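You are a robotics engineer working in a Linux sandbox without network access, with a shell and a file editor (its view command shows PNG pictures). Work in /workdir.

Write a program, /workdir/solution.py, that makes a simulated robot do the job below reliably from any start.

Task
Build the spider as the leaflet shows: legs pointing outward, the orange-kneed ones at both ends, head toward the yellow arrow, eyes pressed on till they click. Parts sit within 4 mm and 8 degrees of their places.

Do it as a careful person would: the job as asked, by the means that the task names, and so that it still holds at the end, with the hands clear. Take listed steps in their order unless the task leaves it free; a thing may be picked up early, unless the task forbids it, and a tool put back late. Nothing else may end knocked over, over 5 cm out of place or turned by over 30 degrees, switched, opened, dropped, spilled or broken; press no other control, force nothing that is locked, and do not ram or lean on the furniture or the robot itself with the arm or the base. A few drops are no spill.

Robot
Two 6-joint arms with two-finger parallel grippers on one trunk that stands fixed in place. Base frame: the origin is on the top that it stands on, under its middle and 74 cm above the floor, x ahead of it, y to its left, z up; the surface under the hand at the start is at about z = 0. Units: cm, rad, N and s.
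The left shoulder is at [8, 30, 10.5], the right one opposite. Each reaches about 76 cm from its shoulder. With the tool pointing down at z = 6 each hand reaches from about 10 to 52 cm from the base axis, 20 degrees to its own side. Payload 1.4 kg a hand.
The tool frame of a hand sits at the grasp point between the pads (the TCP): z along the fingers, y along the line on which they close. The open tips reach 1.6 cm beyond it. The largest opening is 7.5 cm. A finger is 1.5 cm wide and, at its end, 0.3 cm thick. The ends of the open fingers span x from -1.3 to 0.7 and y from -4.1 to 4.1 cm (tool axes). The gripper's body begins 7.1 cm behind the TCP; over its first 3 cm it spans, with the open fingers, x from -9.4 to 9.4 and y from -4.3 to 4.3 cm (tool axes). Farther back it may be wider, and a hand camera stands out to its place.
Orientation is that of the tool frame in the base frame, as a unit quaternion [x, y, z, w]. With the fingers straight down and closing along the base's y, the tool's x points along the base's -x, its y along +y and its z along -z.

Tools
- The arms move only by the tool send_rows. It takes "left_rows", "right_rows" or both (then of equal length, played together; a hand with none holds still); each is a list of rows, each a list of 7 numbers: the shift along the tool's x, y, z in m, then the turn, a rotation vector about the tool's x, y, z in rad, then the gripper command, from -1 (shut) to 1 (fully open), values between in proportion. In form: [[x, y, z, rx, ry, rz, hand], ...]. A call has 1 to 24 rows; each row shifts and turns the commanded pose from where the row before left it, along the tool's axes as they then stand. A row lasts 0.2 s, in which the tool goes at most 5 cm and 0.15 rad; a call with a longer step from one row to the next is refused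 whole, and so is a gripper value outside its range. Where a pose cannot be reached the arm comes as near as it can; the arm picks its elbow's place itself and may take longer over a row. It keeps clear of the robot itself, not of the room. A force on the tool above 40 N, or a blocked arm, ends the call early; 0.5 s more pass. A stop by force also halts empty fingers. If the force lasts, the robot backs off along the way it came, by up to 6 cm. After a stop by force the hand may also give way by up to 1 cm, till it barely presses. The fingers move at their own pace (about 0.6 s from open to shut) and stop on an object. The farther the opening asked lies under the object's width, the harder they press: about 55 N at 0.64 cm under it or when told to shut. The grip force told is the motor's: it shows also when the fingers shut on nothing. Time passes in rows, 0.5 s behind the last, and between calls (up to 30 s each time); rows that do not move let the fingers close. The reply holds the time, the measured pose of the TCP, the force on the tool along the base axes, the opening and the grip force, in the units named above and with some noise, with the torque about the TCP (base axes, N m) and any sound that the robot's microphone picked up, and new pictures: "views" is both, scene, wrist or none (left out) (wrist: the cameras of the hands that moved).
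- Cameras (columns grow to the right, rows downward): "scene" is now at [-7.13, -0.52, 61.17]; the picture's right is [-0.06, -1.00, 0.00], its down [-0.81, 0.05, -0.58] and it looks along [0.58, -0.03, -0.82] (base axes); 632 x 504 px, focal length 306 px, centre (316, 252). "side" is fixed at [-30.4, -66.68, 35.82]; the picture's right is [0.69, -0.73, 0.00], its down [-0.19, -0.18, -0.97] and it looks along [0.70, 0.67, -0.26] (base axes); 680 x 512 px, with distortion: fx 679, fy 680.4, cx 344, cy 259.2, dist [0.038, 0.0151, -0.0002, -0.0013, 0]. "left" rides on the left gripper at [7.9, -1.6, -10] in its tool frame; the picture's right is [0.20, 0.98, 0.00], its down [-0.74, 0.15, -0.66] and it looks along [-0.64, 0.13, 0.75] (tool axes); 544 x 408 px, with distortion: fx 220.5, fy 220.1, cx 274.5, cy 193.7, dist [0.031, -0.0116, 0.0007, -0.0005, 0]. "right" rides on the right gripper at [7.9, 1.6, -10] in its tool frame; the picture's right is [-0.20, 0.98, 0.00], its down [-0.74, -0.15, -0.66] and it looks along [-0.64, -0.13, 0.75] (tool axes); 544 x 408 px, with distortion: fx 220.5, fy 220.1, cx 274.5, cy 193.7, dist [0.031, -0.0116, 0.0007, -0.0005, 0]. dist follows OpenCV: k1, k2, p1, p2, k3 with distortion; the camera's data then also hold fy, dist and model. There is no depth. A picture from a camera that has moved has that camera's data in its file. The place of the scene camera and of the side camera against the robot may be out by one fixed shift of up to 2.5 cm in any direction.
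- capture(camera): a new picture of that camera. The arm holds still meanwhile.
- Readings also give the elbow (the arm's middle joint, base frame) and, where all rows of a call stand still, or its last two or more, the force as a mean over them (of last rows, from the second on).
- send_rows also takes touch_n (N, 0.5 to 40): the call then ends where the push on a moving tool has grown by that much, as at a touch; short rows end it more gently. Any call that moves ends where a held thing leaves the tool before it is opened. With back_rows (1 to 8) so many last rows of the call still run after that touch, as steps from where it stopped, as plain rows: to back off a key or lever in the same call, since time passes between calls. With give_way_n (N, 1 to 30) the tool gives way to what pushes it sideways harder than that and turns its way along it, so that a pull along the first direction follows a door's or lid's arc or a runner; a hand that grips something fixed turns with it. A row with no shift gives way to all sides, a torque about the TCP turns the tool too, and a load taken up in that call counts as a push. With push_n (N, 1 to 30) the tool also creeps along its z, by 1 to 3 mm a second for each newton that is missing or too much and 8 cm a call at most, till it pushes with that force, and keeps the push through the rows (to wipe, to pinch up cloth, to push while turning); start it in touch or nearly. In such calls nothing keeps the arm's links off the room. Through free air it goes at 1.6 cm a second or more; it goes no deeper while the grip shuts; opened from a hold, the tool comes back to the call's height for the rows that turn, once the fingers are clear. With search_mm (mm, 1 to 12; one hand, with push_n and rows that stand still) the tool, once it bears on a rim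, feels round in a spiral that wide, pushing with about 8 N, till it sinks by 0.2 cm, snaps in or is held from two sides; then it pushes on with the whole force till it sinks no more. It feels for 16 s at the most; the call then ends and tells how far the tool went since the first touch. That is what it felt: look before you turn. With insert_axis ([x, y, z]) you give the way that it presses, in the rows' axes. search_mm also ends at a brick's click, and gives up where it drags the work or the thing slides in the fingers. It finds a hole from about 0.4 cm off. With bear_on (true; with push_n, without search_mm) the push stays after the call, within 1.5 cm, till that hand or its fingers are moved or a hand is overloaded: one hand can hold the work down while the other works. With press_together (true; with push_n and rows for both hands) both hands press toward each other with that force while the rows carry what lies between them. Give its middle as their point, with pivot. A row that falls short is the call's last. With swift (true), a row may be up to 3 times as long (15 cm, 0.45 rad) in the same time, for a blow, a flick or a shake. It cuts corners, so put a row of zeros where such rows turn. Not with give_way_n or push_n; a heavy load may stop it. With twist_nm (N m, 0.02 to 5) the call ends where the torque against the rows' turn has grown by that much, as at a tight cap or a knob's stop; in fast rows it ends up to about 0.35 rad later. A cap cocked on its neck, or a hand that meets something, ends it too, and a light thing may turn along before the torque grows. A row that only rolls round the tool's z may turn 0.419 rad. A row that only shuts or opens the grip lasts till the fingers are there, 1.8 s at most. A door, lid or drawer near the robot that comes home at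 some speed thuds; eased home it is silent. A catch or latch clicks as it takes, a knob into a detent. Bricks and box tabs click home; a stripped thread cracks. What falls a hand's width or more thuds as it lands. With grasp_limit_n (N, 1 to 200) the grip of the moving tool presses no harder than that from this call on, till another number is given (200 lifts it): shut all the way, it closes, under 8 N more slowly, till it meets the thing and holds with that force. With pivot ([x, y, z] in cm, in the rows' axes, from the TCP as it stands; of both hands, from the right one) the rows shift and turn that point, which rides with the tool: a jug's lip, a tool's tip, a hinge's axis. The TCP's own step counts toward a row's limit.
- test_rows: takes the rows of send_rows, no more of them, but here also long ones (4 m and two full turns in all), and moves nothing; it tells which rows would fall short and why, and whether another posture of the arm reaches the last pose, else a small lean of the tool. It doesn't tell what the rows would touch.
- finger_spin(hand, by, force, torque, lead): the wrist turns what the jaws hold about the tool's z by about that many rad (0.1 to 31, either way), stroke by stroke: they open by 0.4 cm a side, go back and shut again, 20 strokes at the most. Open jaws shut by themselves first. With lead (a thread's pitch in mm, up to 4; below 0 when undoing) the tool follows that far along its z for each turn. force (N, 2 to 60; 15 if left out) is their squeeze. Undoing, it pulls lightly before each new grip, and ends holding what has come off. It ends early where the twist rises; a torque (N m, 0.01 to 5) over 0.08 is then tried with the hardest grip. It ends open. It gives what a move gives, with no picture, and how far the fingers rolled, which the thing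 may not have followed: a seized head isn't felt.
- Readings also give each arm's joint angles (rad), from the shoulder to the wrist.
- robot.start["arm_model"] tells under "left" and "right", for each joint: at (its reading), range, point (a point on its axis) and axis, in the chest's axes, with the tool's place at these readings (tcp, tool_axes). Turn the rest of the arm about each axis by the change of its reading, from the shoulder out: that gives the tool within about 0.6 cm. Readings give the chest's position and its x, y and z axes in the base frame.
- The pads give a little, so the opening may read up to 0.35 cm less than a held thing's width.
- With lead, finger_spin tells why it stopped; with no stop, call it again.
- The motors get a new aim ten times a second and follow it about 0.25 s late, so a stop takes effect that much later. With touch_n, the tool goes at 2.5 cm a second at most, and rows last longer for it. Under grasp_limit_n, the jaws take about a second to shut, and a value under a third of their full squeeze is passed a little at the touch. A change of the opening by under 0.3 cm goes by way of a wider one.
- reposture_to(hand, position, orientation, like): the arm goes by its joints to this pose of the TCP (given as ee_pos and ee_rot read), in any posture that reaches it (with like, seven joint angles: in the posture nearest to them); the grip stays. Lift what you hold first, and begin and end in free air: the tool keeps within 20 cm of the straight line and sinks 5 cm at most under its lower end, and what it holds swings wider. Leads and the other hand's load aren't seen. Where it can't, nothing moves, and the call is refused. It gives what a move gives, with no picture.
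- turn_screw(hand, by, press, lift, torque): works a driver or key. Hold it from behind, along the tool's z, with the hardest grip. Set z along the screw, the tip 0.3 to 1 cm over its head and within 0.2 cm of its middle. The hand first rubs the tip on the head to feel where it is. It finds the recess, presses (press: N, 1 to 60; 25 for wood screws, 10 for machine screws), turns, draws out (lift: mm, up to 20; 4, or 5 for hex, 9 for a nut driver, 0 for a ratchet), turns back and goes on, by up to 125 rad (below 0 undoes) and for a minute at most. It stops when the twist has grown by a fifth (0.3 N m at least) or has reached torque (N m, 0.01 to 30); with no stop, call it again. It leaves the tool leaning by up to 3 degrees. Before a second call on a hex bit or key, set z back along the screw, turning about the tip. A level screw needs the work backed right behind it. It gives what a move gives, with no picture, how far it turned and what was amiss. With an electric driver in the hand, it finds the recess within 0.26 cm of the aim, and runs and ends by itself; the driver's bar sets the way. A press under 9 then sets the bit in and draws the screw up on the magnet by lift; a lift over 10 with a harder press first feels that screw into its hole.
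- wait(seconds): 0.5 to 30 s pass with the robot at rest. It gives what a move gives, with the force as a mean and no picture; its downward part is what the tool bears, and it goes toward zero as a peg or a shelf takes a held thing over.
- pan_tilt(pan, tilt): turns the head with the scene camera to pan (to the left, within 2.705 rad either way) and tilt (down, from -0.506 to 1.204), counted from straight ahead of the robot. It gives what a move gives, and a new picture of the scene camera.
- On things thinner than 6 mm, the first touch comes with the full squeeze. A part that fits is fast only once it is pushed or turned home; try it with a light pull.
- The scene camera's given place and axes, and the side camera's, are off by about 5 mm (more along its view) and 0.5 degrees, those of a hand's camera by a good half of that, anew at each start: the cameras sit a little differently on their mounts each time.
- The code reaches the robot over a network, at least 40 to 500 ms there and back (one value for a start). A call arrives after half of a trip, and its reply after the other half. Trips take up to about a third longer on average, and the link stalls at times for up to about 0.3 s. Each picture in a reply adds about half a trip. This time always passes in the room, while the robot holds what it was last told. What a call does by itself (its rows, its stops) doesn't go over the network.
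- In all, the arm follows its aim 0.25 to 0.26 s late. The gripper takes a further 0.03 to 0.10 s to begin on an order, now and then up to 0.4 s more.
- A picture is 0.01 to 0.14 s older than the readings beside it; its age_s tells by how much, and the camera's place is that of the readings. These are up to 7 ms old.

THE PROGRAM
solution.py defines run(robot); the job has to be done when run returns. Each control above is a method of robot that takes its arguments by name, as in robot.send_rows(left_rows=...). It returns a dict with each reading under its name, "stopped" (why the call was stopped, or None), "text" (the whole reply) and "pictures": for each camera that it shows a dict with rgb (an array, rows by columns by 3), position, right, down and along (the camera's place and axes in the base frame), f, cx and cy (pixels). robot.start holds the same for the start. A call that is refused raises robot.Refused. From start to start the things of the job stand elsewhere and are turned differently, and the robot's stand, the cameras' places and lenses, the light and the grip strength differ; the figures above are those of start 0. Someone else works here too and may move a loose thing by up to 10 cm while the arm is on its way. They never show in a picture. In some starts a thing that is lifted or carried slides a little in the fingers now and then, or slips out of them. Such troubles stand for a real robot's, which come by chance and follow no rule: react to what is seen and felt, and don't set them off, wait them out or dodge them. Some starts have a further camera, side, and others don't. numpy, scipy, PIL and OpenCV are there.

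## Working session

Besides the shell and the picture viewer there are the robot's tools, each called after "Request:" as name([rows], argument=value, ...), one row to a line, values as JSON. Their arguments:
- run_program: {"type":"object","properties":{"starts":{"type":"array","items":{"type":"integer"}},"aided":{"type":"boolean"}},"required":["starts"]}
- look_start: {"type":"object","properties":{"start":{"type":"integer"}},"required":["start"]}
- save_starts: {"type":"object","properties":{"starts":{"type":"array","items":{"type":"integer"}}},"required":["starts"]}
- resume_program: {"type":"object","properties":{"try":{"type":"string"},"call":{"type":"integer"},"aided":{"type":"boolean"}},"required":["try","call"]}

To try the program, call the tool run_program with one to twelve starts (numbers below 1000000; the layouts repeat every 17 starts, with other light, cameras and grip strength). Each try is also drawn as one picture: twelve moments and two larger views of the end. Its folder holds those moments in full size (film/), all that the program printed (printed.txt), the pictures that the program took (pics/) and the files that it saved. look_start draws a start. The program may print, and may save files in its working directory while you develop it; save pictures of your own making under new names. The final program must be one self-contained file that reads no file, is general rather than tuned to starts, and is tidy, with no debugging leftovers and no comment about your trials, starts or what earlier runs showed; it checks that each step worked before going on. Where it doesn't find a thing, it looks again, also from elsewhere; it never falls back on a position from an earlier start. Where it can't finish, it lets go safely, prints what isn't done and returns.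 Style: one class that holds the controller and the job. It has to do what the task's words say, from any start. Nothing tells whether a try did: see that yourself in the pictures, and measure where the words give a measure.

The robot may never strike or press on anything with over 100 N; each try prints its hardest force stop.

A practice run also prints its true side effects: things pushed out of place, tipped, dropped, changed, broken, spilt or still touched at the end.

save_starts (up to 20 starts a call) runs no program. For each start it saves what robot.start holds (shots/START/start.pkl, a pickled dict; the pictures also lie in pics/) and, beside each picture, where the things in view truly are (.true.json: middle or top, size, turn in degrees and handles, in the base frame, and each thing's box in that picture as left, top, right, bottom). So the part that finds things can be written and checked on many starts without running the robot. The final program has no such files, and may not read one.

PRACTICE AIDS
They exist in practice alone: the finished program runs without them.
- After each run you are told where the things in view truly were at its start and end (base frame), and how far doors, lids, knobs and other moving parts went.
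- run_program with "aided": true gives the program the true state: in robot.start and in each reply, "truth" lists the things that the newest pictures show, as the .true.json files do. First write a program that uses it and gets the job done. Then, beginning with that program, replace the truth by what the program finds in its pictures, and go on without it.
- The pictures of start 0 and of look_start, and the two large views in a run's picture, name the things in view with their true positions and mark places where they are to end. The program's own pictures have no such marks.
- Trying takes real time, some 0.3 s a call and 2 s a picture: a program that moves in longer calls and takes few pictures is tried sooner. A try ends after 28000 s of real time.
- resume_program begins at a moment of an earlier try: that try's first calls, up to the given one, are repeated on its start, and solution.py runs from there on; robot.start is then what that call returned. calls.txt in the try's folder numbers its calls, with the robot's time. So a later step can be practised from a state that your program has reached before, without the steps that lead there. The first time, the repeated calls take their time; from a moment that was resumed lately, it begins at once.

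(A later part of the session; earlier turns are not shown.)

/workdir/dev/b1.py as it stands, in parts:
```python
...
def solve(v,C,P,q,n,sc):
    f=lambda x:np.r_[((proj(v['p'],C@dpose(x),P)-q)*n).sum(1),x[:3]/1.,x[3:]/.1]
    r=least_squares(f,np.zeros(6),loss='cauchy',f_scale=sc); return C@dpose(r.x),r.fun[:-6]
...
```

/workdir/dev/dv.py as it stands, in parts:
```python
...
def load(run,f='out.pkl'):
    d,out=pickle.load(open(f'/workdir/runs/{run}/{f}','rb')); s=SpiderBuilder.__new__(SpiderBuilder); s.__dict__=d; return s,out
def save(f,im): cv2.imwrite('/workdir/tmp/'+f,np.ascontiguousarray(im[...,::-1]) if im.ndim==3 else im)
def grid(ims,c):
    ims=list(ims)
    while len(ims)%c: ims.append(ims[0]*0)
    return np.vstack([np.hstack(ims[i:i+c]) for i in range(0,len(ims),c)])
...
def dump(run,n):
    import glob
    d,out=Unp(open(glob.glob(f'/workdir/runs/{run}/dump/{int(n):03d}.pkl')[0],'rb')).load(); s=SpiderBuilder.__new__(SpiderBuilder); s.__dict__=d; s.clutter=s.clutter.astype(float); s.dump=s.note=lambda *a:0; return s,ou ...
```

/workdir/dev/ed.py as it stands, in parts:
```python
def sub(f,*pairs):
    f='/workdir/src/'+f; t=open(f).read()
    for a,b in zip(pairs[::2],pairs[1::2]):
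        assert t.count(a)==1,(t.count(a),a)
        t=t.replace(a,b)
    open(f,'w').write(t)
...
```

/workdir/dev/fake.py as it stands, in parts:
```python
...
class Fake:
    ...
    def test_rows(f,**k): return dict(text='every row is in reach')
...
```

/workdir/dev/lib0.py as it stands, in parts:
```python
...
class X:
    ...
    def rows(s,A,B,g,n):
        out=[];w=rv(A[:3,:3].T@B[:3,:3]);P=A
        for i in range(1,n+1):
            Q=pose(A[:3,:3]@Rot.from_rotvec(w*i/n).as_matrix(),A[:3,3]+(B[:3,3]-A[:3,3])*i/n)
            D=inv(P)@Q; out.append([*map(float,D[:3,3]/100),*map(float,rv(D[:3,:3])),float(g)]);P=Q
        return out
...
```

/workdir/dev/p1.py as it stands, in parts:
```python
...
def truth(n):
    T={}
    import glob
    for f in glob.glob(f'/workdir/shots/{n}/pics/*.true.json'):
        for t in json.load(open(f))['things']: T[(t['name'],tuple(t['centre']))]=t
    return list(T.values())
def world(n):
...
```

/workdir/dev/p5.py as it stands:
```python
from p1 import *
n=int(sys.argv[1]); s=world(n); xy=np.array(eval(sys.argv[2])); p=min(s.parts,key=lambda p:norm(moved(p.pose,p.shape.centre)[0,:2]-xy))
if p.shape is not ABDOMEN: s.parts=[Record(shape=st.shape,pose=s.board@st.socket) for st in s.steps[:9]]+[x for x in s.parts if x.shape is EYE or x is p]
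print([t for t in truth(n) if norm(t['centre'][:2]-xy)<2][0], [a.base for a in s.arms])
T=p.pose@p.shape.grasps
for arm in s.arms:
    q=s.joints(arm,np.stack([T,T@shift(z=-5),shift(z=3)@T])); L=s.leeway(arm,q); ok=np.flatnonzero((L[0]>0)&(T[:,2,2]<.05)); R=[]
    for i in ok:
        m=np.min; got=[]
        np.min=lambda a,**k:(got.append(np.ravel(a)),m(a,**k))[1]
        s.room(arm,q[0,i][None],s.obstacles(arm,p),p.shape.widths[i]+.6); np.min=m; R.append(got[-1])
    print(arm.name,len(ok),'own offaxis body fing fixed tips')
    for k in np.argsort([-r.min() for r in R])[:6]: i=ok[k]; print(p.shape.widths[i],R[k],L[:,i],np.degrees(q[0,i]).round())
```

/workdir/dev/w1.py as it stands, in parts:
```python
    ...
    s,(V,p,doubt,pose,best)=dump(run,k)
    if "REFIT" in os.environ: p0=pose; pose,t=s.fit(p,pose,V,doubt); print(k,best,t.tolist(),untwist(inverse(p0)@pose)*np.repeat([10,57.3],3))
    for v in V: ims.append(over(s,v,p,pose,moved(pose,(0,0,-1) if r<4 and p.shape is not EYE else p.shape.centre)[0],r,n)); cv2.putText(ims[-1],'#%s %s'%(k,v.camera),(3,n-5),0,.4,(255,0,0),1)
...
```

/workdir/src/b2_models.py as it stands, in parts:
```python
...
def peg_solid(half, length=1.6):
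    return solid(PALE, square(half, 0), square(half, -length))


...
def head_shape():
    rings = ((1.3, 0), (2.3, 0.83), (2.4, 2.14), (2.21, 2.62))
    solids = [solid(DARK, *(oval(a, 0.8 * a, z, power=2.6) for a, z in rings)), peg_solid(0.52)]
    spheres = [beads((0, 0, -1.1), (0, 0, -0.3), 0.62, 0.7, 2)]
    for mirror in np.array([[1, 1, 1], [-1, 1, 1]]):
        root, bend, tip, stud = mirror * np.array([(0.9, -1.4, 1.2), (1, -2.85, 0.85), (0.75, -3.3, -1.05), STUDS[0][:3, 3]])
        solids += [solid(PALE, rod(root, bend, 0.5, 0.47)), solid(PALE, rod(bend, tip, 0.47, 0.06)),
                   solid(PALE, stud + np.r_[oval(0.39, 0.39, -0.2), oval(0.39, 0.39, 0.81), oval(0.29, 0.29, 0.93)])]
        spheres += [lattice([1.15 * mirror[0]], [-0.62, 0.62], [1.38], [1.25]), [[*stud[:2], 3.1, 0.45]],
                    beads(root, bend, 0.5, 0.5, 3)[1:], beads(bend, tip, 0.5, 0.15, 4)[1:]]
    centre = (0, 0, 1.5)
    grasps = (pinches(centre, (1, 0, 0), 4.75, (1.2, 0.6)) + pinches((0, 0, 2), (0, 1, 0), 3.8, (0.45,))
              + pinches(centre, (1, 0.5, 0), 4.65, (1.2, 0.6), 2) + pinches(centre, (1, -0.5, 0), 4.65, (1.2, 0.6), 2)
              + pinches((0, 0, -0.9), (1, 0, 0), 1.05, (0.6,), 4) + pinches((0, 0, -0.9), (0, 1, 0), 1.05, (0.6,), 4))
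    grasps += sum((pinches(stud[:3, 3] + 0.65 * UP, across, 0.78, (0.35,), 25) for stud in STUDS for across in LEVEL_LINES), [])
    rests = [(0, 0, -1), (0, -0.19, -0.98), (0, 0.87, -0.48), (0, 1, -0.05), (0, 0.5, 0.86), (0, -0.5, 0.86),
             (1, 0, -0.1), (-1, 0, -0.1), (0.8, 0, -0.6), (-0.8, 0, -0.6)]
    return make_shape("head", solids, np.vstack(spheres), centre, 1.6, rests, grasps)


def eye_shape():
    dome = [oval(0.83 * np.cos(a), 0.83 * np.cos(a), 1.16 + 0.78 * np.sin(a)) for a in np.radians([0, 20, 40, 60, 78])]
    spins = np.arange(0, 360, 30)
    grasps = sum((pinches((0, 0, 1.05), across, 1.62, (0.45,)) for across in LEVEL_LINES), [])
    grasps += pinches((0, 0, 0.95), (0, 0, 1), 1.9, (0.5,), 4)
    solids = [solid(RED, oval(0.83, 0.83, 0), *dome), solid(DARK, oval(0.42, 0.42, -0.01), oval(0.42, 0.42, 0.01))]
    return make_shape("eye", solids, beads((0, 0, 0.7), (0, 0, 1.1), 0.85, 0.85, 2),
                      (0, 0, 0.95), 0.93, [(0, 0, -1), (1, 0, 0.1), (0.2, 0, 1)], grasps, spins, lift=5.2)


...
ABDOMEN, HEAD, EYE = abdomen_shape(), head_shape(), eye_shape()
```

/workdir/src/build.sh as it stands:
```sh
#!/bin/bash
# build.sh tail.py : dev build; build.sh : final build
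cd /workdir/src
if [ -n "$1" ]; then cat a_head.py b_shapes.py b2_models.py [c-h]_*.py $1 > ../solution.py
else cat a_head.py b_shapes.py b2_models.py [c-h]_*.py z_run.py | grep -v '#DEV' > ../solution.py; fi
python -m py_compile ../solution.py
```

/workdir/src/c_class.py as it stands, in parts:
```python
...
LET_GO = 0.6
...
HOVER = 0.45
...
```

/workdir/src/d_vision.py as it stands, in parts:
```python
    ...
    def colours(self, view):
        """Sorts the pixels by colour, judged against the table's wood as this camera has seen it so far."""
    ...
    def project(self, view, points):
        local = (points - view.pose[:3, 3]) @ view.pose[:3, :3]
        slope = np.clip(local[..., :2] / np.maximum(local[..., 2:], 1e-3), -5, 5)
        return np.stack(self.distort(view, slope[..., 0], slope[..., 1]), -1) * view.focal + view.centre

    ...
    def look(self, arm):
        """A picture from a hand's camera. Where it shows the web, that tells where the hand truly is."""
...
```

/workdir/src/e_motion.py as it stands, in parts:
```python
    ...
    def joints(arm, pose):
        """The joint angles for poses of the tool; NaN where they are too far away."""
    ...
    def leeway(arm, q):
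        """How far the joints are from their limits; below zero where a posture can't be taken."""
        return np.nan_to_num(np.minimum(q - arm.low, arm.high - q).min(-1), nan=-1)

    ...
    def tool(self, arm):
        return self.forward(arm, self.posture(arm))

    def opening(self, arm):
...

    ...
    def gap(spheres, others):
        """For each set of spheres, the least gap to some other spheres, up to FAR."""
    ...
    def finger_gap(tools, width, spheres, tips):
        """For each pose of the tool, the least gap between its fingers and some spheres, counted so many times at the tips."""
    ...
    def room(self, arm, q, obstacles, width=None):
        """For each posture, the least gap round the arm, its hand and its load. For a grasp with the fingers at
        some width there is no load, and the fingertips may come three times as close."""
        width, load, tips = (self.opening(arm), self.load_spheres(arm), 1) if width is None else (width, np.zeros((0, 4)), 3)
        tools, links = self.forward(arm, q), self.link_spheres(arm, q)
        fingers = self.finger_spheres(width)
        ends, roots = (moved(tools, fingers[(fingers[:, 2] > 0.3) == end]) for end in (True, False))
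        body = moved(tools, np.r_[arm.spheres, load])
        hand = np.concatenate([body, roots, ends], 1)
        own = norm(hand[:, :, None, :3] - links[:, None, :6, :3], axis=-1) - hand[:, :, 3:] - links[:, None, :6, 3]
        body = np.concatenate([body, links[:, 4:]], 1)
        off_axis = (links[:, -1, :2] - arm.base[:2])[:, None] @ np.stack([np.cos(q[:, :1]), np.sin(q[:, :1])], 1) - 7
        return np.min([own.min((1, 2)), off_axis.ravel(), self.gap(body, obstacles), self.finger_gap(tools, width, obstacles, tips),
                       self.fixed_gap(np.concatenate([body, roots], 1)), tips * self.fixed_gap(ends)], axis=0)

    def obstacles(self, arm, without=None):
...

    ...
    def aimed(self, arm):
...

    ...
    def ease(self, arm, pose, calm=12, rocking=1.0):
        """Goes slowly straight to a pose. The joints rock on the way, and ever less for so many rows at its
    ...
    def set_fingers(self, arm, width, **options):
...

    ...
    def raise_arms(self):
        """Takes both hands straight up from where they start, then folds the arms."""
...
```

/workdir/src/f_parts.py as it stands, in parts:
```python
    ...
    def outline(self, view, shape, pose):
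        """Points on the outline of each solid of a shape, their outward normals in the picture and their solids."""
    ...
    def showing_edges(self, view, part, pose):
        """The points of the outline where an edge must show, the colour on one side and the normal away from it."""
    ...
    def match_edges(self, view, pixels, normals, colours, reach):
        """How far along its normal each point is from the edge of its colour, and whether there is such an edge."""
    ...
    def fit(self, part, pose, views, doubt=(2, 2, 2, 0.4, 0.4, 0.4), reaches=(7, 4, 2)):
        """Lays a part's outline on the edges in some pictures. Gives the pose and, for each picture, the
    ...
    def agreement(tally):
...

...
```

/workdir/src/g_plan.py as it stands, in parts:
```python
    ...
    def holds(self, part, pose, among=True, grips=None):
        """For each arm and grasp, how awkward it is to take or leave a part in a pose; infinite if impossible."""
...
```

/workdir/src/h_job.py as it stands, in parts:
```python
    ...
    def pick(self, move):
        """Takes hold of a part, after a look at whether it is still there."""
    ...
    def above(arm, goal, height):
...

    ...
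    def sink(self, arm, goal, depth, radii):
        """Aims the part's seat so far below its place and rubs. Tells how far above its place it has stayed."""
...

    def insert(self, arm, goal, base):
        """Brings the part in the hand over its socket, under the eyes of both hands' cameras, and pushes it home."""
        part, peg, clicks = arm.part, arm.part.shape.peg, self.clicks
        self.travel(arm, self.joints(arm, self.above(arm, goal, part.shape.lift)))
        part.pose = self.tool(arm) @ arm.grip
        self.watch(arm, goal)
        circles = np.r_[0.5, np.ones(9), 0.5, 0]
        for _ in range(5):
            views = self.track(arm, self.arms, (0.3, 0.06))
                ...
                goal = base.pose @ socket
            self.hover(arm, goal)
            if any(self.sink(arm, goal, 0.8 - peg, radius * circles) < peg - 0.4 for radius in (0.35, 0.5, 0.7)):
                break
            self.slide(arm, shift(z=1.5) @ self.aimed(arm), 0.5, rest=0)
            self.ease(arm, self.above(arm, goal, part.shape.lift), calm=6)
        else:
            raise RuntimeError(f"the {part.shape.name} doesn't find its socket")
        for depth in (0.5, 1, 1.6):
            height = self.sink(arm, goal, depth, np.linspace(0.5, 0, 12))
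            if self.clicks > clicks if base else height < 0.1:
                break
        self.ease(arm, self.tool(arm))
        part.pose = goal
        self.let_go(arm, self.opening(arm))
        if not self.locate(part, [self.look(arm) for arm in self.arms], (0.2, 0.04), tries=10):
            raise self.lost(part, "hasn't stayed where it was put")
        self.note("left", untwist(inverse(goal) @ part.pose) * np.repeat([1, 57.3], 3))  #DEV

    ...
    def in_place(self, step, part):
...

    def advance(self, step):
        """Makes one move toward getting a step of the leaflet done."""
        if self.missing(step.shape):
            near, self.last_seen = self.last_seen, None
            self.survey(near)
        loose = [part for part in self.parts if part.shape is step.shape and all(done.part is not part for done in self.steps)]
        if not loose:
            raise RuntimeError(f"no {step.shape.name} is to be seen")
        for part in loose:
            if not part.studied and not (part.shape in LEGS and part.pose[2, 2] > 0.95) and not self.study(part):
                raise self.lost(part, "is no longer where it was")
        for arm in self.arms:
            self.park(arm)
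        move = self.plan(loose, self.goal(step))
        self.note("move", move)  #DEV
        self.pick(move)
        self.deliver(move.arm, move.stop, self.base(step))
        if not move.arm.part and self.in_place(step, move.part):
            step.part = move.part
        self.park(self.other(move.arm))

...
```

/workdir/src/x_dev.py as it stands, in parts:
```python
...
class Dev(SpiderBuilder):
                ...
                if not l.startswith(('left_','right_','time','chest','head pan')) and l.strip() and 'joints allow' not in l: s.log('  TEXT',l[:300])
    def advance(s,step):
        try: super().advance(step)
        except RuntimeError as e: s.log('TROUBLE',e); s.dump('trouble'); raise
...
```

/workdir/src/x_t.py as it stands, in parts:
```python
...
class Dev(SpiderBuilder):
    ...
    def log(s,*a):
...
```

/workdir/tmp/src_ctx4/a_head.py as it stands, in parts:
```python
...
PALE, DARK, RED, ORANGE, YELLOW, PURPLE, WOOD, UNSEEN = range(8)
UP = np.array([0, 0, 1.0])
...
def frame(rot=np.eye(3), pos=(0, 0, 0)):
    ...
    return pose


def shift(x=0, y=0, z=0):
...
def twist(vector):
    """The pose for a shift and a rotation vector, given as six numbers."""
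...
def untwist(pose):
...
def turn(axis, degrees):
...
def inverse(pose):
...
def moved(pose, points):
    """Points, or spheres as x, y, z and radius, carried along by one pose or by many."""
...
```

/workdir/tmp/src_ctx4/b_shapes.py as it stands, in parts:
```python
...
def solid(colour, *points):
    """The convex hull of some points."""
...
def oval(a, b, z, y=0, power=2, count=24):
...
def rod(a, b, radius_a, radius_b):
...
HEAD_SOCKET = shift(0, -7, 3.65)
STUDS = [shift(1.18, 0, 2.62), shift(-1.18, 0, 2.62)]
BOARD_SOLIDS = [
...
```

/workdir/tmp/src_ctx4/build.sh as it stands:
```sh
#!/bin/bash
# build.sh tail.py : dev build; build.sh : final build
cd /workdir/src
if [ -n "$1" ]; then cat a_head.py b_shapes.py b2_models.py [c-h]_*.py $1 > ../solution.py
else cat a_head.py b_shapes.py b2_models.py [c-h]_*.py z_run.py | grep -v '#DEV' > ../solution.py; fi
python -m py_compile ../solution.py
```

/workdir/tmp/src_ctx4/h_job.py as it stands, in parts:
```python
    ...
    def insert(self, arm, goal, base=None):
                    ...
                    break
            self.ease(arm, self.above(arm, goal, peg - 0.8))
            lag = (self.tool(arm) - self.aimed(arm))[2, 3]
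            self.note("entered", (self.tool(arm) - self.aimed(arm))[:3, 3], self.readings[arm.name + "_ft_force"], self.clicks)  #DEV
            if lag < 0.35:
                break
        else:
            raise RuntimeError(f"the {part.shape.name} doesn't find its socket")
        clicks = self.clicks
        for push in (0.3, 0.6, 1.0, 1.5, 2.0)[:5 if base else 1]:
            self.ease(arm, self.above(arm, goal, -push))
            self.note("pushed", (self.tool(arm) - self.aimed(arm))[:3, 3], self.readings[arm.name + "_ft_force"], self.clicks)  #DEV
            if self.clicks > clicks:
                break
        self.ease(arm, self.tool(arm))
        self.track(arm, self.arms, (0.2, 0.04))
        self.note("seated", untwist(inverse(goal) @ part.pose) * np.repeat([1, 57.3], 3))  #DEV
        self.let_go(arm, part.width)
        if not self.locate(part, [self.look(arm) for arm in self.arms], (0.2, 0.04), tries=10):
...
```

View /workdir/tmp/a.png

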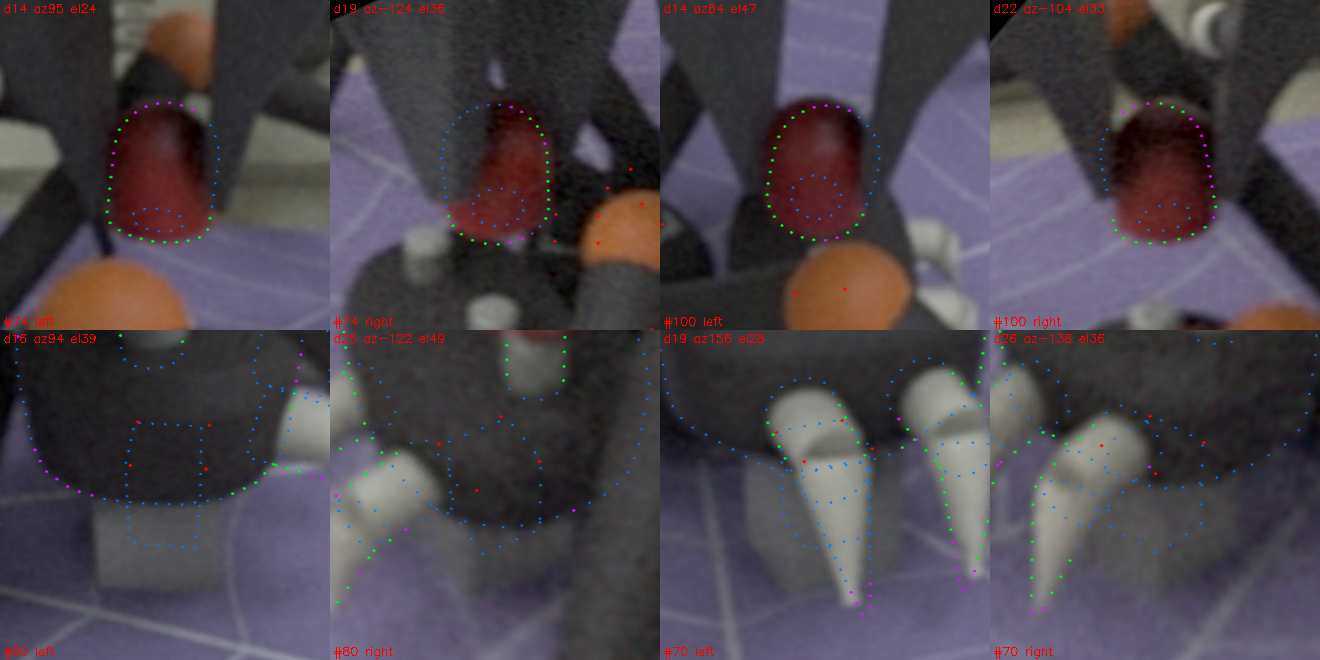

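```bash
cd /workdir/dev; sed -i 's/if "REFIT" in os.environ: p0=pose;/if "REFIT" in os.environ: [setattr(v,"labels",s.colours(v)) for v in V]; p0=pose;/' w1.py; cat > t1.py <<'EOF'
# tune shape parameters on logged locate dumps
from dv import *
import glob,re,copy
def cases(runs,name,nviews=2):
    out=[]
    for f in glob.glob(f'/workdir/runs/{runs}/log.txt'):
        for l in open(f):
            m=re.search(r'#(\d+) locate %s (\S+) \[(.*?)\]'%name,l)
            if m and m[3].count(',')+1>=nviews:
                s,(V,p,doubt,pose,best)=dump(f.split('/')[3],m[1]); s.clutter=s.free=None
                for v in V: v.labels=s.colours(v)
                out.append([s,V,p,pose])
    return out
def tune(C,build,x,names,prior=.08,iters=5):
    x=np.array(x,float); x0=x.copy()
    for it in range(iters):
        S=build(x); dS=[build(x+.02*e) for e in np.eye(len(x))]; H=np.eye(len(x))/prior**2; g=(x0-x)/prior**2; A=[]
        for c in C:
            s,V,p,pose=c; p.shape=copy.copy(p.shape); p.shape.solids=S
            pose,t=s.fit(p,pose,V,(.3,.3,.3,.1,.1,.1),(3,2)); c[3]=pose; A.append(s.agreement(t)); rows=[];gs=[]
            if A[-1]<.5: continue
            for v in V:
                P,N,K=s.showing_edges(v,p,pose)
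                if not len(P): continue
                uv=s.project(v,moved(pose,P)); gap,ok=s.match_edges(v,uv,N,K,2); P,N,uv,gap=P[ok],N[ok],uv[ok],gap[ok]
                if not len(P): continue
                aP,aN,aO=s.outline(v,p.shape,pose); i=cdist(P,aP).argmin(1); out=aN[i]; gap=gap*(out*N).sum(1)
                sup=lambda S:np.array([(out@s.project(v,moved(pose,q.corners)).T).max(1) for q in S])[aO[i],np.arange(len(i))]
                b=sup(S); sl=((s.project(v,moved(pose@frame(pos=np.eye(3)*1e-3),P))-uv)*out).sum(-1).T/1e-3
                rows.append(np.c_[np.array([sup(d)-b for d in dS]).T/.02,sl,np.cross(P-p.shape.centre,sl)]); gs.append(gap)
            J=np.vstack(rows); r=np.concatenate(gs); W=J.T/(1+(r/.8)**2); h=W@J; n=len(x); hi=np.linalg.inv(h[n:,n:]+np.diag([10]*3+[100]*3)); b=W@r
            H+=h[:n,:n]-h[:n,n:]@hi@h[n:,:n]; g+=b[:n]-h[:n,n:]@hi@b[n:]
        x+=np.linalg.solve(H,g); print('%.3f'%np.mean(A),' '.join('%s=%.2f'%z for z in zip(names.split(),x)),flush=True)
if sys.argv[1]=='head':
    def build(x):
        a0,a1,a2,a3,z1,z2,k,rx,rz,bx,by,bz,tx,ty,tz,r0,r1,r2,r3,sx,sr,sh,ph,pl=x
        S=[solid(DARK,*(oval(a,k*a,z,power=2.6) for a,z in ((a0,0),(a1,z1),(a2,z2),(a3,2.62)))),peg_solid(ph,pl)]
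        for m in np.array([[1,1,1],[-1,1,1]]):
            root,bend,tip,stud=m*np.array([(rx,-1.4,rz),(bx,by,bz),(tx,ty,tz),(sx,0,2.62)])
            S+=[solid(PALE,rod(root,bend,r0,r1)),solid(PALE,rod(bend,tip,r2,r3)),solid(PALE,stud+np.r_[oval(sr,sr,-.2),oval(sr,sr,sh-.12),oval(sr-.1,sr-.1,sh)])]
        return S
    tune(cases(sys.argv[2],'head'),build,[1.3,2.3,2.4,2.21,.83,2.14,.8,.9,1.2,1,-2.85,.85,.75,-3.3,-1.05,.5,.47,.47,.06,1.18,.39,.93,.52,1.6],'a0 a1 a2 a3 z1 z2 k rx rz bx by bz tx ty tz r0 r1 r2 r3 sx sr sh ph pl')
else:
    def build(x):
        r,h,d=x
        return [solid(RED,oval(r,r,0),*[oval(r*np.cos(a),r*np.cos(a),h+d*np.sin(a)) for a in np.radians([0,20,40,60,78])]),EYE.solids[1]]
    tune(cases(sys.argv[2],'eye'),build,[.83,1.16,.78],'r h d')
EOF
python t1.py head '019*' & python t1.py eye '019*'; wait
```

```text
0.646 r=0.83 h=1.15 d=0.78
0.653 r=0.84 h=1.15 d=0.78
0.652 a0=1.33 a1=2.30 a2=2.41 a3=2.18 z1=0.79 z2=2.12 k=0.80 rx=0.90 rz=1.24 bx=0.98 by=-2.80 bz=0.84 tx=0.79 ty=-3.29 tz=-0.98 r0=0.49 r1=0.47 r2=0.42 r3=0.06 sx=1.17 sr=0.40 sh=0.88 ph=0.51 pl=1.63
0.649 r=0.84 h=1.15 d=0.78
0.651 r=0.84 h=1.15 d=0.78
0.647 r=0.84 h=1.14 d=0.78
0.696 a0=1.34 a1=2.30 a2=2.42 a3=2.17 z1=0.77 z2=2.10 k=0.80 rx=0.90 rz=1.26 bx=0.97 by=-2.78 bz=0.82 tx=0.83 ty=-3.28 tz=-0.92 r0=0.49 r1=0.48 r2=0.40 r3=0.06 sx=1.17 sr=0.40 sh=0.85 ph=0.51 pl=1.65
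0.709 a0=1.34 a1=2.30 a2=2.42 a3=2.17 z1=0.77 z2=2.09 k=0.80 rx=0.90 rz=1.28 bx=0.96 by=-2.79 bz=0.80 tx=0.86 ty=-3.26 tz=-0.89 r0=0.49 r1=0.47 r2=0.39 r3=0.06 sx=1.17 sr=0.40 sh=0.84 ph=0.51 pl=1.65
0.716 a0=1.35 a1=2.30 a2=2.42 a3=2.17 z1=0.77 z2=2.08 k=0.80 rx=0.91 rz=1.32 bx=0.95 by=-2.78 bz=0.77 tx=0.87 ty=-3.27 tz=-0.88 r0=0.48 r1=0.48 r2=0.40 r3=0.07 sx=1.16 sr=0.40 sh=0.84 ph=0.51 pl=1.65
0.728 a0=1.35 a1=2.30 a2=2.42 a3=2.17 z1=0.77 z2=2.08 k=0.80 rx=0.92 rz=1.37 bx=0.94 by=-2.78 bz=0.73 tx=0.88 ty=-3.28 tz=-0.88 r0=0.47 r1=0.48 r2=0.41 r3=0.06 sx=1.16 sr=0.40 sh=0.83 ph=0.51 pl=1.65
```

```bash
cd /workdir/dev; python - <<'EOF'
from ed import *
sub('b2_models.py','((1.3, 0), (2.3, 0.83), (2.4, 2.14), (2.21, 2.62))','((1.35, 0), (2.3, 0.77), (2.42, 2.08), (2.17, 2.62))',
'[(0.9, -1.4, 1.2), (1, -2.85, 0.85), (0.75, -3.3, -1.05),','[(0.92, -1.4, 1.37), (0.94, -2.78, 0.73), (0.88, -3.28, -0.88),',
'rod(root, bend, 0.5, 0.47)), solid(PALE, rod(bend, tip, 0.47, 0.06))','rod(root, bend, 0.47, 0.47)), solid(PALE, rod(bend, tip, 0.41, 0.06))',
'oval(0.39, 0.39, -0.2), oval(0.39, 0.39, 0.81), oval(0.29, 0.29, 0.93)','oval(0.4, 0.4, -0.2), oval(0.4, 0.4, 0.73), oval(0.3, 0.3, 0.85)',
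'(0, 0, 0.95), 0.93,','(0, 0, 0.95), 0.85,','0.65 * UP','0.6 * UP')
sub('b_shapes.py','[shift(1.18, 0, 2.62), shift(-1.18, 0, 2.62)]','[shift(1.16, 0, 2.62), shift(-1.16, 0, 2.62)]')
sub('h_job.py','''        for depth in (0.5, 1, 1.6):
            height = self.sink(arm, goal, depth, np.linspace(0.5, 0, 12))
            if self.clicks > clicks if base else height < 0.1:
                break
        self.ease(arm, self.tool(arm))
''','''        if not self.push_home(arm, goal, (0.5, 1, 1.6), clicks) and part.shape is EYE:
            self.set_fingers(arm, self.opening(arm) + LET_GO)
            arm.grip = arm.grip @ shift(z=-1.25)
            self.ease(arm, self.above(arm, goal, HOVER))
            self.set_fingers(arm, LET_GO)
            self.push_home(arm, goal, (0.5, 1, 2, 3), clicks)
''',
'''    def insert(self''','''    def push_home(self, arm, goal, depths, clicks):
        """Pushes ever harder till a part is on its seat, or an eye has clicked. Tells whether it is home."""
        for depth in depths:
            height = self.sink(arm, goal, depth, np.linspace(0.5, 0, 12))
            home = self.clicks > clicks if arm.part.shape is EYE else height < 0.1
            if home:
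                break
        self.ease(arm, self.tool(arm))
        return home

    def insert(self''',
'''        self.pick(move)
''','''        clicks = self.clicks
        self.pick(move)
''',
'if not move.arm.part and self.in_place(step, move.part):','if not move.arm.part and self.in_place(step, move.part) and (step.shape is not EYE or self.clicks > clicks):')
sub('x_dev.py','''    def advance(s,step):''','''    def look(s,arm):
        c=s.robot.capture
        class R:
            def capture(_,**k):
                r=c(**k)
                if 'heard' in r['text']: s.log('  CAPTURE',r['text'])
                return r
        keep,s.robot=s.robot,R()
        try: return super().look(arm)
        finally: s.robot=keep
    def advance(s,step):''')
EOF
../src/build.sh x_dev.py; python - <<'EOF'
from p1 import *
for n in (3,14,12): print([(t['name'],t['centre'],t['yaw'],t['tilt']) for t in truth(n) if t['name'] in (('spider head','spider eye') if n!=12 else ('spider abdomen',))])
EOF
python p5.py 14 15,30 2>&1 | tail -15
```

```text
[('spider head', [12.4, 33.4, 2.0], -121.0, 81), ('spider eye', [23.8, 22.0, 2.2], -115.0, 0), ('spider eye', [27.1, 16.2, 0.8], 114.0, 101)]
[('spider head', [14.1, 27.6, 2.1], 127.0, 151), ('spider eye', [20.2, 27.5, 1.0], -127.0, 0), ('spider eye', [27.5, 25.7, 2.2], -86.0, 0)]
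[('spider abdomen', [17.7, -31.6, 3.6], 142.0, 180)]
Traceback (most recent call last):
  File "/workdir/dev/p5.py", line 4, in <module>
    print([t for t in truth(n) if norm(t['centre'][:2]-xy)<2][0], [a.base for a in s.arms])
          ~~~~~~~~~~~~~~~~~~~~~~~~~~~~~~~~~~~~~~~~~~~~~~~~~~~^^^
IndexError: list index out of range
```

```bash
cd /workdir/dev; python p5.py 14 14,28 2>&1 | tail -15; python p5.py 3 12.4,33.4 2>&1 | tail -14;  python p5.py 12 17.7,-31.6 2>&1 | tail -14; python - <<'EOF'
from dv import *
save('a.png',grid([cv2.imread(f'/workdir/shots/{n}/pics/000_scene.png')[120:470,20:600,::-1] for n in (3,14,12,7)],2))
EOF
```

```text
{'name': 'spider head', 'centre': [14.1, 27.6, 2.1], 'size': [4.8, 5.3, 5.2], 'yaw': 127.0, 'tilt': 151, 'foot_top_z': [-1.5, 5.6]} [array([ 6.  , 29.99, 10.5 ]), array([  6.  , -30.01,  10.5 ])]
left 174 own offaxis body fing fixed tips
4.65 [0.16 9.46 3.   2.09 1.   0.09] [0.28 0.07 0.13] [-16. -13. 131.  78.  -6. -31.]
4.65 [ 1.18 11.22  1.57  0.56  0.75  0.05] [0.26 0.05 0.11] [-12.  -5. 128.  79.  -4. -28.]
1.05 [ 0.01 14.04  3.    1.97  0.65  6.15] [ 0.09 -0.11 -0.05] [-59.  13. 121.  89. -19. -24.]
4.75 [ 0.87 11.53  3.    0.01 -0.09  1.8 ] [0.26 0.05 0.11] [ 15.   1. 128.  79.  10. -19.]
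4.75 [-0.1   9.85  3.    0.57  1.14  1.83] [0.28 0.07 0.13] [ 13.  -8. 131.  77.   9. -22.]
4.75 [-0.25  9.57  3.    0.26  0.61  0.25] [0.31 0.09 0.16] [ 13.  -8. 132.  76.   9. -22.]
right 90 own offaxis body fing fixed tips
1.05 [29.99 41.14 -5.37 -5.39 -5.41  5.93] [0.48 0.42 0.48] [96. 42. 74. 12. 52. 32.]
1.05 [30.19 41.95 -6.   -5.65 -4.7   5.95] [0.58 0.52 0.58] [94. 43. 66. 27. 47. 38.]
1.05 [29.61 40.5  -4.59 -4.88 -6.02  5.95] [0.4  0.32 0.4 ] [97. 43. 81. -6. 57. 24.]
4.65 [28.89 38.05 -4.94 -5.38 -6.31 -0.18] [0.77 0.74 0.8 ] [ 92.  42.  91. -22.  34.  -2.]
1.05 [30.31 42.91 -6.4  -5.83 -4.48  6.01] [0.68 0.64 0.61] [93. 46. 57. 41. 41. 42.]
4.65 [29.12 38.48 -5.47 -5.85 -6.55 -0.92] [0.78 0.74 0.81] [ 92.  43.  90. -22.  34.  -2.]
left 433 own offaxis body fing fixed tips
1.05 [ 0.26 13.66  3.    3.    0.4   0.7 ] [0.22 0.01 0.08] [ 47.   4. 123.  81.   6. -11.]
1.05 [ 0.93 15.28  3.    3.    0.13  0.41] [ 0.17 -0.03  0.04] [ 48.  12. 119.  84.   7.  -9.]
1.05 [-0.18 11.84  3.    3.    0.66  1.12] [0.26 0.05 0.12] [ 45.  -5. 126.  79.   5. -13.]
1.05 [-0.31  7.77  3.    3.    1.17  1.97] [0.32 0.1  0.17] [ 42. -23. 133.  76.   2. -17.]
1.05 [-0.36  9.87  3.    3.    0.92  1.61] [0.29 0.08 0.15] [ 44. -14. 129.  77.   3. -15.]
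1.05 [ 1.11 16.68  3.    3.   -0.56  0.37] [ 0.12 -0.07 -0.  ] [ 48.  20. 116.  87.   7.  -8.]
right 351 own offaxis body fing fixed tips
0.78 [28.61 37.66 -1.53 -2.89 -2.59  0.08] [0.45 0.34 0.53] [ 78.  50.  93. -40. -11.  77.]
4.65 [29.52 46.93 -1.79 -3.05 -1.89 -2.17] [0.63 0.61 0.6 ] [ 71.  59.  54.  13. -42.  56.]
0.78 [30.11 39.66 -2.55 -3.08 -0.74  0.16] [0.84 0.79 0.84] [ 77.  46.  86. -18. -16.  62.]
0.78 [28.04 36.78 -2.07 -3.18 -2.51 -0.  ] [0.38 0.26 0.46] [ 80.  50.  96. -44.  -1.  78.]
0.78 [27.98 37.44 -1.06 -3.19 -2.93  4.21] [0.26 0.12 0.32] [ 77.  53.  93. -51. -12.  92.]
0.78 [29.39 38.37 -2.65 -3.36 -1.11  0.08] [0.71 0.64 0.79] [ 79.  45.  90. -26.  -7.  64.]
left 59 own offaxis body fing fixed tips
5.7 [32.68 47.88  0.36 -1.91 -1.48  4.22] [0.33 0.45 0.24] [-69.  60.  36.  42.  48.  40.]
5.7 [31.35 42.65 -1.81 -1.28 -2.06  0.9 ] [0.78 0.73 0.78] [-72.  46.  71.   5.  35.  53.]
5.7 [32.96 48.34 -0.55 -1.74 -2.15  3.55] [0.3  0.43 0.21] [-70.  62.  35.  41.  48.  39.]
5.7 [32.25 45.76 -2.43 -2.12 -0.55  3.03] [0.56 0.71 0.49] [-72.  52.  49.  34.  35.  49.]
5.7 [32.47 45.77 -2.05 -1.71 -2.49  1.13] [0.66 0.63 0.6 ] [-71.  53.  55.  22.  41.  46.]
5.7 [32.84 49.54  3.   -0.6  -2.83  3.15] [0.18 0.26 0.08] [-66.  67.  28.  42.  60.  27.]
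right 260 own offaxis body fing fixed tips
5.7 [ 1.47 11.16  3.    3.    1.52  3.74] [0.29 0.08 0.15] [ 18. -11. 126.  77.   8. -33.]
5.7 [ 1.54 12.81  3.    3.    1.28  3.36] [0.25 0.04 0.12] [ 21.  -3. 124.  79.  11. -29.]
5.7 [ 1.2  11.16  3.    3.    1.09  2.51] [0.24 0.03 0.1 ] [ -2. -12. 125.  80.  -9. -55.]
5.7 [ 1.6  14.36  3.    3.    1.05  3.03] [0.21 0.01 0.08] [ 23.   5. 121.  82.  14. -25.]
5.7 [ 1.7  12.41  3.    3.    0.88  2.26] [0.22 0.02 0.09] [  4.  -7. 123.  81.  -4. -50.]
5.7 [0.74 9.45 3.   3.   1.76 3.99] [0.32 0.1  0.18] [ 14. -19. 129.  76.   5. -38.]
```

View /workdir/tmp/a.png

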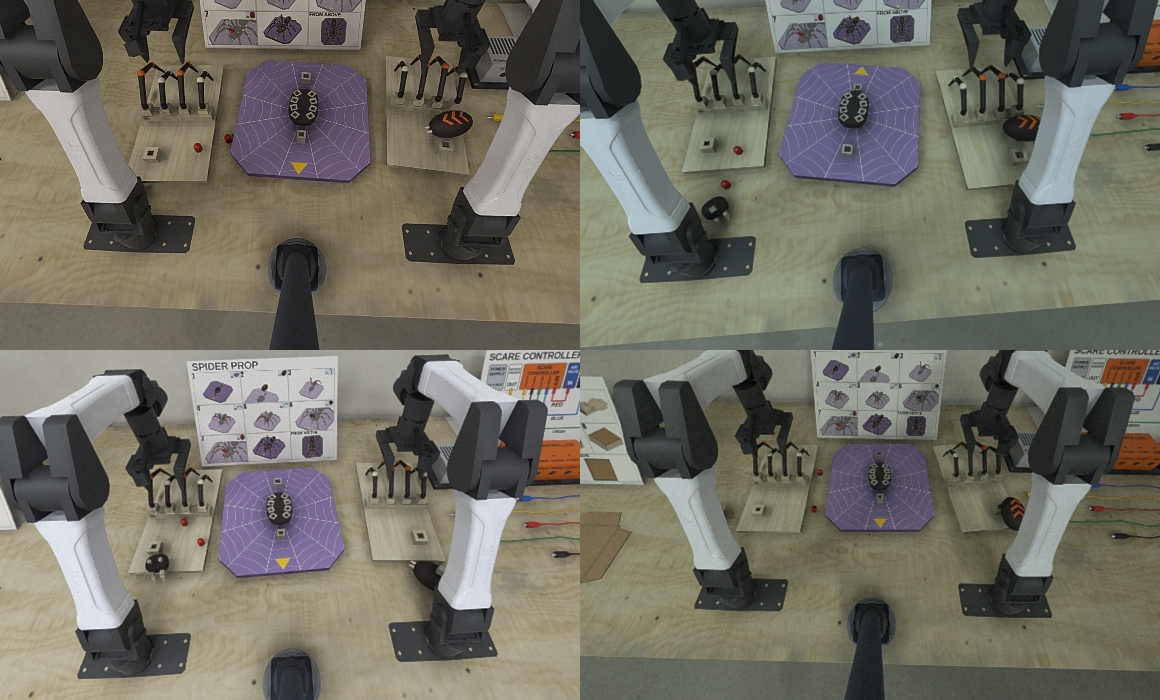

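```bash
cd /workdir; grep -rh "no clear posture" runs/01[0-4]*/printed.txt runs/01[0-4]*/log.txt runs/00[2-4]*/printed.txt 2>/dev/null | head -3 | cut -c1-400; cd src; cat x_dev.py - > x_t.py <<'EOF'
def run(robot):
    s=Dev(robot); s.raise_arms(); arm=s.arms[0]; rng=np.random.default_rng(1); s.board=shift(35,0); s.clutter+=9
    N=60000; P=rng.uniform((10,20,1.5),(18,40,9),(N,3))
    T=frame(pos=P)@twist(rng.normal(size=(N,6))*(0,0,0,.4,.4,0))@turn('y',180)@turn('z',rng.uniform(0,360,N)); q=s.joints(arm,T); ok=s.leeway(arm,q)>-.04; q,T=q[ok][:3000],T[ok][:3000]
    m=np.min; got=[]; np.min=lambda a,**k:(got.append(np.array(a)),m(a,**k))[1]
    s.room(arm,q,s.obstacles(arm),5.4); np.min=m; R=got[-1].T
    ok=np.flatnonzero((R[:,0]>-2)&(R[:,0]<2)&(R[:,4:].min(1)>0))[:130]; out=[]
    s.set_fingers(arm,5.4)
    for i in ok:
        r=robot.test_rows(left_rows=[[*(untwist(inverse(s.aimed(arm))@T[i])*np.repeat([.01,1],3)),.44]]); out.append((R[i],q[i],s.leeway(arm,q[i]),r['text']))
    pickle.dump(out,open('out.pkl','wb'))
EOF
./build.sh x_t.py
```

```text
230 left hand would fall short: row 22, 23, 24 (row 22: the arm would meet the robot's body; short by 0.3 cm and 0.087 rad; no clear posture reaches the last pose from here; it does with the tool turned by [0.017, 0.175, -0.192] rad about the base axes) right hand would fall short: row 18, 19, 20, 21, 22, 23, 24 (row 18: the arm would meet the other arm; short by 1.1 cm and 0.035 rad; no clear pos
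left hand would fall short: row 1 (row 1: joint 4 at its end (1 is at the shoulder); short by 95.2 cm and 0.0 rad; no clear posture reaches the last pose from here)
```

Request:
resume_program(try="019_start5", call=0)

```text
refused: call: 1 to 659 in that try
```

Request:
run_program(starts=[5], aided=true)

```text
start 5: the program ran to its end; ended at 21 s after 139 calls; force stops 0; side effects: none; picture: runs/021_start5/film.png
truly, at the start (base frame, cm): web board middle [37.5, -1.9, 2.6], turned -92.0 degrees; long spider leg middle [40.5, -32.4, 6.1], turned 6.0 degrees; long spider leg middle [40.1, -28.2, 6.1], turned 6.0 degrees; short spider leg middle [39.6, -36.7, 5.5], turned 6.0 degrees; short spider leg middle [38.3, -24.1, 5.5], turned 6.0 degrees; short spider leg middle [43.7, 20.3, 5.5], turned -3.0 degrees; short spider leg middle [44.1, 28.7, 5.5], turned -3.0 degrees; long spider leg middle [45.3, 24.4, 6.1], turned -3.0 degrees; long spider leg middle [45.7, 32.8, 6.1], turned -3.0 degrees; spider abdomen middle [26.6, -37.6, 4.8], turned -67.0 degrees; spider head middle [32.9, 29.3, 3.8], turned -13.0 degrees; spider eye middle [24.0, 20.1, 2.2], turned -13.0 degrees; spider eye middle [29.7, 20.0, 2.2], turned -43.0 degrees; parts stand middle [38.8, 26.8, 2.4], turned -93.0 degrees; parts stand middle [33.8, -30.9, 2.4], turned -84.0 degrees; yellow plug middle [34.9, -46.0, 0.7], turned 176.0 degrees
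truly, at the end (base frame, cm): web board middle [37.5, -1.9, 2.6], turned -92.0 degrees; long spider leg middle [40.5, -32.4, 6.1], turned 6.0 degrees; long spider leg middle [40.1, -28.2, 6.1], turned 6.0 degrees; short spider leg middle [39.6, -36.7, 5.5], turned 6.0 degrees; short spider leg middle [38.3, -24.1, 5.5], turned 6.0 degrees; short spider leg middle [43.7, 20.3, 5.5], turned -3.0 degrees; short spider leg middle [44.1, 28.7, 5.5], turned -3.0 degrees; long spider leg middle [45.3, 24.4, 6.1], turned -3.0 degrees; long spider leg middle [45.7, 32.8, 6.1], turned -3.0 degrees; spider abdomen middle [26.6, -37.6, 4.8], turned -67.0 degrees; spider head middle [32.9, 29.3, 3.8], turned -13.0 degrees; spider eye middle [24.0, 20.1, 2.2], turned -13.0 degrees; spider eye middle [29.7, 20.0, 2.2], turned -43.0 degrees; parts stand middle [38.8, 26.8, 2.4], turned -93.0 degrees; parts stand middle [33.8, -30.9, 2.4], turned -84.0 degrees; yellow plug middle [34.9, -46.0, 0.7], turned 176.0 degrees
```

```bash
cd /workdir/dev; python - <<'EOF'
from dv import *
import glob
O=pickle.load(open(sorted(glob.glob('/workdir/runs/02*_start5/out.pkl'))[-1],'rb')); O.sort(key=lambda o:o[0][0])
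print(O[0][3][:300]); print(O[-1][3][:300])
print(' '.join('%.1f%s'%(o[0][0],'X(r%.0f f%.1f l%.2f)'%(np.degrees(o[1][5]),o[0][4:].min(),o[2]) if 'no clear posture' in o[3] else '') for o in O))
EOF
```

```text
left hand would fall short: row 1 (row 1: the arm would meet the robot's body; short by 0.9 cm and 0.07 rad; no clear posture reaches the last pose from here; it does with the tool turned by [-0.209, 0.14, 0.035] rad about the base axes)
every row is in reach
-2.0X(r-106 f3.0 l0.06) -2.0X(r-50 f2.9 l0.25) -1.9X(r-9 f3.0 l0.25) -1.9X(r-70 f3.0 l0.05) -1.8X(r-38 f2.9 l0.18) -1.8X(r-35 f3.0 l0.24) -1.8X(r-61 f1.9 l0.22) -1.8X(r9 f2.8 l0.17) -1.7X(r-56 f2.3 l0.12) -1.7X(r-1 f3.0 l0.21) -1.7X(r-41 f2.1 l0.17) -1.7X(r-14 f2.9 l0.23) -1.7X(r-83 f1.8 l0.09) -1.7X(r-88 f3.0 l0.04) -1.7X(r-13 f3.0 l0.26) -1.7X(r27 f2.9 l0.13) -1.6X(r-77 f3.0 l0.01) -1.6X(r-70 f3.0 l0.12) -1.6X(r-56 f0.5 l0.15) -1.5X(r83 f3.0 l0.08) -1.4X(r20 f3.0 l0.20) -1.4X(r-73 f3.0 l0.06) -1.4X(r-73 f2.9 l0.19) -1.3X(r-18 f3.0 l0.22) -1.3X(r-6 f3.0 l0.23) -1.3X(r-45 f2.0 l0.26) -1.3X(r84 f0.7 l0.03) -1.3X(r69 f3.0 l-0.01) -1.3 -1.2X(r63 f3.0 l0.14) -1.2X(r26 f3.0 l0.00) -1.2X(r-12 f2.7 l0.28) -1.2X(r-3 f0.1 l0.16) -1.2X(r-18 f3.0 l0.03) -1.2X(r17 f3.0 l0.13) -1.2 -1.1X(r81 f3.0 l0.08) -1.1X(r-53 f3.0 l-0.03) -1.1X(r69 f2.9 l-0.04) -1.1 -1.1X(r-41 f3.0 l-0.03) -1.1X(r-2 f3.0 l0.16) -1.1 -1.0X(r-38 f0.5 l0.24) -1.0X(r41 f3.0 l0.08) -1.0X(r-45 f1.8 l0.28) -1.0X(r46 f3.0 l0.06) -1.0 -1.0X(r84 f1.4 l0.30) -0.9X(r19 f0.5 l0.32) -0.9 -0.9 -0.9 -0.9 -0.9X(r-3 f3.0 l0.13) -0.9 -0.8X(r-37 f2.6 l0.25) -0.8X(r27 f3.0 l0.00) -0.7 -0.7X(r-44 f3.0 l0.33) -0.7 -0.7X(r-21 f3.0 l0.05) -0.7 -0.7 -0.7 -0.7 -0.7X(r40 f3.0 l0.25) -0.6 -0.6 -0.6X(r-36 f3.0 l0.01) -0.6X(r-8 f2.5 l0.13) -0.5 -0.5X(r36 f2.1 l0.27) -0.5X(r-37 f3.0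 l-0.00) -0.4 -0.4X(r40 f2.5 l0.24) -0.4 -0.4X(r-12 f2.6 l0.15) -0.3 -0.3X(r-58 f3.0 l0.10) -0.3X(r46 f1.7 l0.12) -0.2X(r-99 f3.0 l-0.02) -0.1 -0.1X(r-36 f3.0 l0.00) -0.1 -0.1 -0.0 0.1 0.1 0.2 0.2 0.2 0.3 0.4 0.4 0.4 0.4 0.5 0.5X(r-38 f1.8 l0.07) 0.5 0.5 0.5 0.7 0.8 0.8 0.8 0.9 0.9 0.9 1.0 1.0 1.0 1.1 1.2 1.2 1.3 1.3 1.3 1.3X(r-82 f1.4 l0.03) 1.4 1.5 1.5 1.5 1.6 1.6 1.7 1.8 1.8 1.8 1.9
```

```bash
cd /workdir/dev; python - <<'EOF'
from ed import *
sub('e_motion.py','np.min([own.min((1, 2)), off_axis.ravel(), self.gap(body, obstacles), self.finger_gap(tools, width, obstacles, tips),\n                       self.fixed_gap',
 'np.min([own.min((1, 2)) + 0.25, off_axis.ravel(), self.gap(body, obstacles),\n                       self.finger_gap(tools, width, obstacles, tips), self.fixed_gap')
EOF
../src/build.sh x_dev.py; cat > p8.py <<'EOF'
from p1 import *
n=int(sys.argv[1]); s=world(n); p=[p for p in s.parts if p.shape.name==sys.argv[2]][0]; print(moved(p.pose,p.shape.corners).min(0))
h=s.holds(p,p.pose); print(np.isfinite(h).sum(1),np.sort(h.ravel())[:8]); arm=s.arms[int(sys.argv[3])]
T=p.pose@p.shape.grasps; q=s.joints(arm,np.stack([T,T@shift(z=-2.5),T@shift(z=-5),shift(z=3.2)@T])); L=s.leeway(arm,q); R=[]; ok=np.flatnonzero((L[0]>0)&(T[:,2,2]<.05))
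for i in ok: R.append(s.room(arm,q[:,i],s.obstacles(arm,p),p.shape.widths[i]+.6))
for k in np.argsort([-r[0] for r in R])[:7]: i=ok[k]; print(p.shape.widths[i],R[k],L[:,i],np.degrees(q[0,i]).round(),np.abs(q[:,i]-q[0,i]).max().round(2),h[int(sys.argv[3]),i].round(1))
EOF
python p8.py 12 abdomen 1; python p8.py 14 head 0; python p8.py 3 head 0
```

```text
[ 13.97 -36.09  -0.08]
[ 0 16] [4.55 4.76 4.99 5.31 5.98 6.14 6.77 7.05]
5.7 [1.52 1.98 2.62 1.46] [0.29 0.18 0.08 0.14] [ 18. -11. 126.  77.   8. -33.] 0.21 5.0
5.7 [1.28 2.34 2.57 1.94] [0.25 0.15 0.04 0.11] [ 21.  -3. 124.  79.  11. -29.] 0.21 6.0
5.7 [1.09 1.97 2.8  1.57] [0.24 0.13 0.03 0.1 ] [ -2. -12. 125.  80.  -9. -55.] 0.21 6.8
5.7 [1.05 2.   2.52 1.91] [0.21 0.11 0.01 0.07] [ 23.   5. 121.  82.  14. -25.] 0.21 7.6
5.7 [0.99 1.11 1.72 0.92] [0.32 0.21 0.1  0.17] [ 14. -19. 129.  76.   5. -38.] 0.22 5.3
5.7 [0.96 1.32 2.14 1.18] [0.25 0.14 0.04 0.1 ] [ -9. -16. 126.  79. -14. -61.] 0.21 7.0
5.7 [0.89 1.3  2.2  1.07] [ 0.09 -0.03 -0.13 -0.06] [-40.  -2. 125.  89. -36. -93.] 0.22 inf
[11.52 24.99 -0.59]
[3 0] [17.93 19.75 24.34   inf   inf   inf   inf   inf]
1.05 [0.26 1.82 2.67 0.46] [ 0.09 -0.01 -0.11 -0.06] [-59.  13. 121.  89. -19. -24.] 0.2 inf
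4.75 [ 0.15  0.45  0.87 -0.61] [0.28 0.17 0.07 0.12] [ 13.  -8. 131.  77.   9. -22.] 0.22 inf
4.65 [0.09 0.82 1.18 0.23] [0.28 0.17 0.07 0.12] [-16. -13. 131.  78.  -6. -31.] 0.21 17.9
4.65 [0.05 1.74 2.14 0.76] [0.26 0.15 0.05 0.1 ] [-12.  -5. 128.  79.  -4. -28.] 0.21 19.7
4.75 [-0.    0.31  0.69 -0.79] [0.31 0.2  0.09 0.15] [ 13.  -8. 132.  76.   9. -22.] 0.22 inf
4.75 [-0.09  1.45  1.88 -0.01] [0.26 0.15 0.05 0.1 ] [ 15.   1. 128.  79.  10. -19.] 0.21 24.3
1.05 [-0.43  1.1   1.93  0.83] [ 0.05 -0.05 -0.14 -0.09] [-56.  21. 118.  91. -18. -24.] 0.2 inf
[10.28 30.62 -0.31]
[3 0] [13.69 20.06 24.54   inf   inf   inf   inf   inf]
1.05 [0.4  1.3  1.78 0.87] [0.22 0.11 0.01 0.07] [ 47.   4. 123.  81.   6. -11.] 0.2 13.7
1.05 [0.13 1.5  2.3  0.95] [ 0.17  0.07 -0.03  0.03] [ 48.  12. 119.  84.   7.  -9.] 0.2 inf
1.05 [0.07 1.08 1.43 0.94] [0.26 0.15 0.05 0.11] [ 45.  -5. 126.  79.   5. -13.] 0.21 20.1
1.05 [-0.06  0.31  1.35  0.57] [0.32 0.2  0.1  0.17] [ 42. -23. 133.  76.   2. -17.] 0.22 24.5
1.05 [-0.11  0.55  1.27  0.82] [0.29 0.18 0.08 0.14] [ 44. -14. 129.  77.   3. -15.] 0.21 inf
1.05 [-0.56  1.26  2.78  1.16] [ 0.12  0.02 -0.07 -0.01] [ 48.  20. 116.  87.   7.  -8.] 0.2 inf
0.78 [-0.7   0.5   0.91 -0.85] [ 0.03 -0.06 -0.15 -0.12] [-44.  22. 126.  92.  -1.  88.] 0.21 inf
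```

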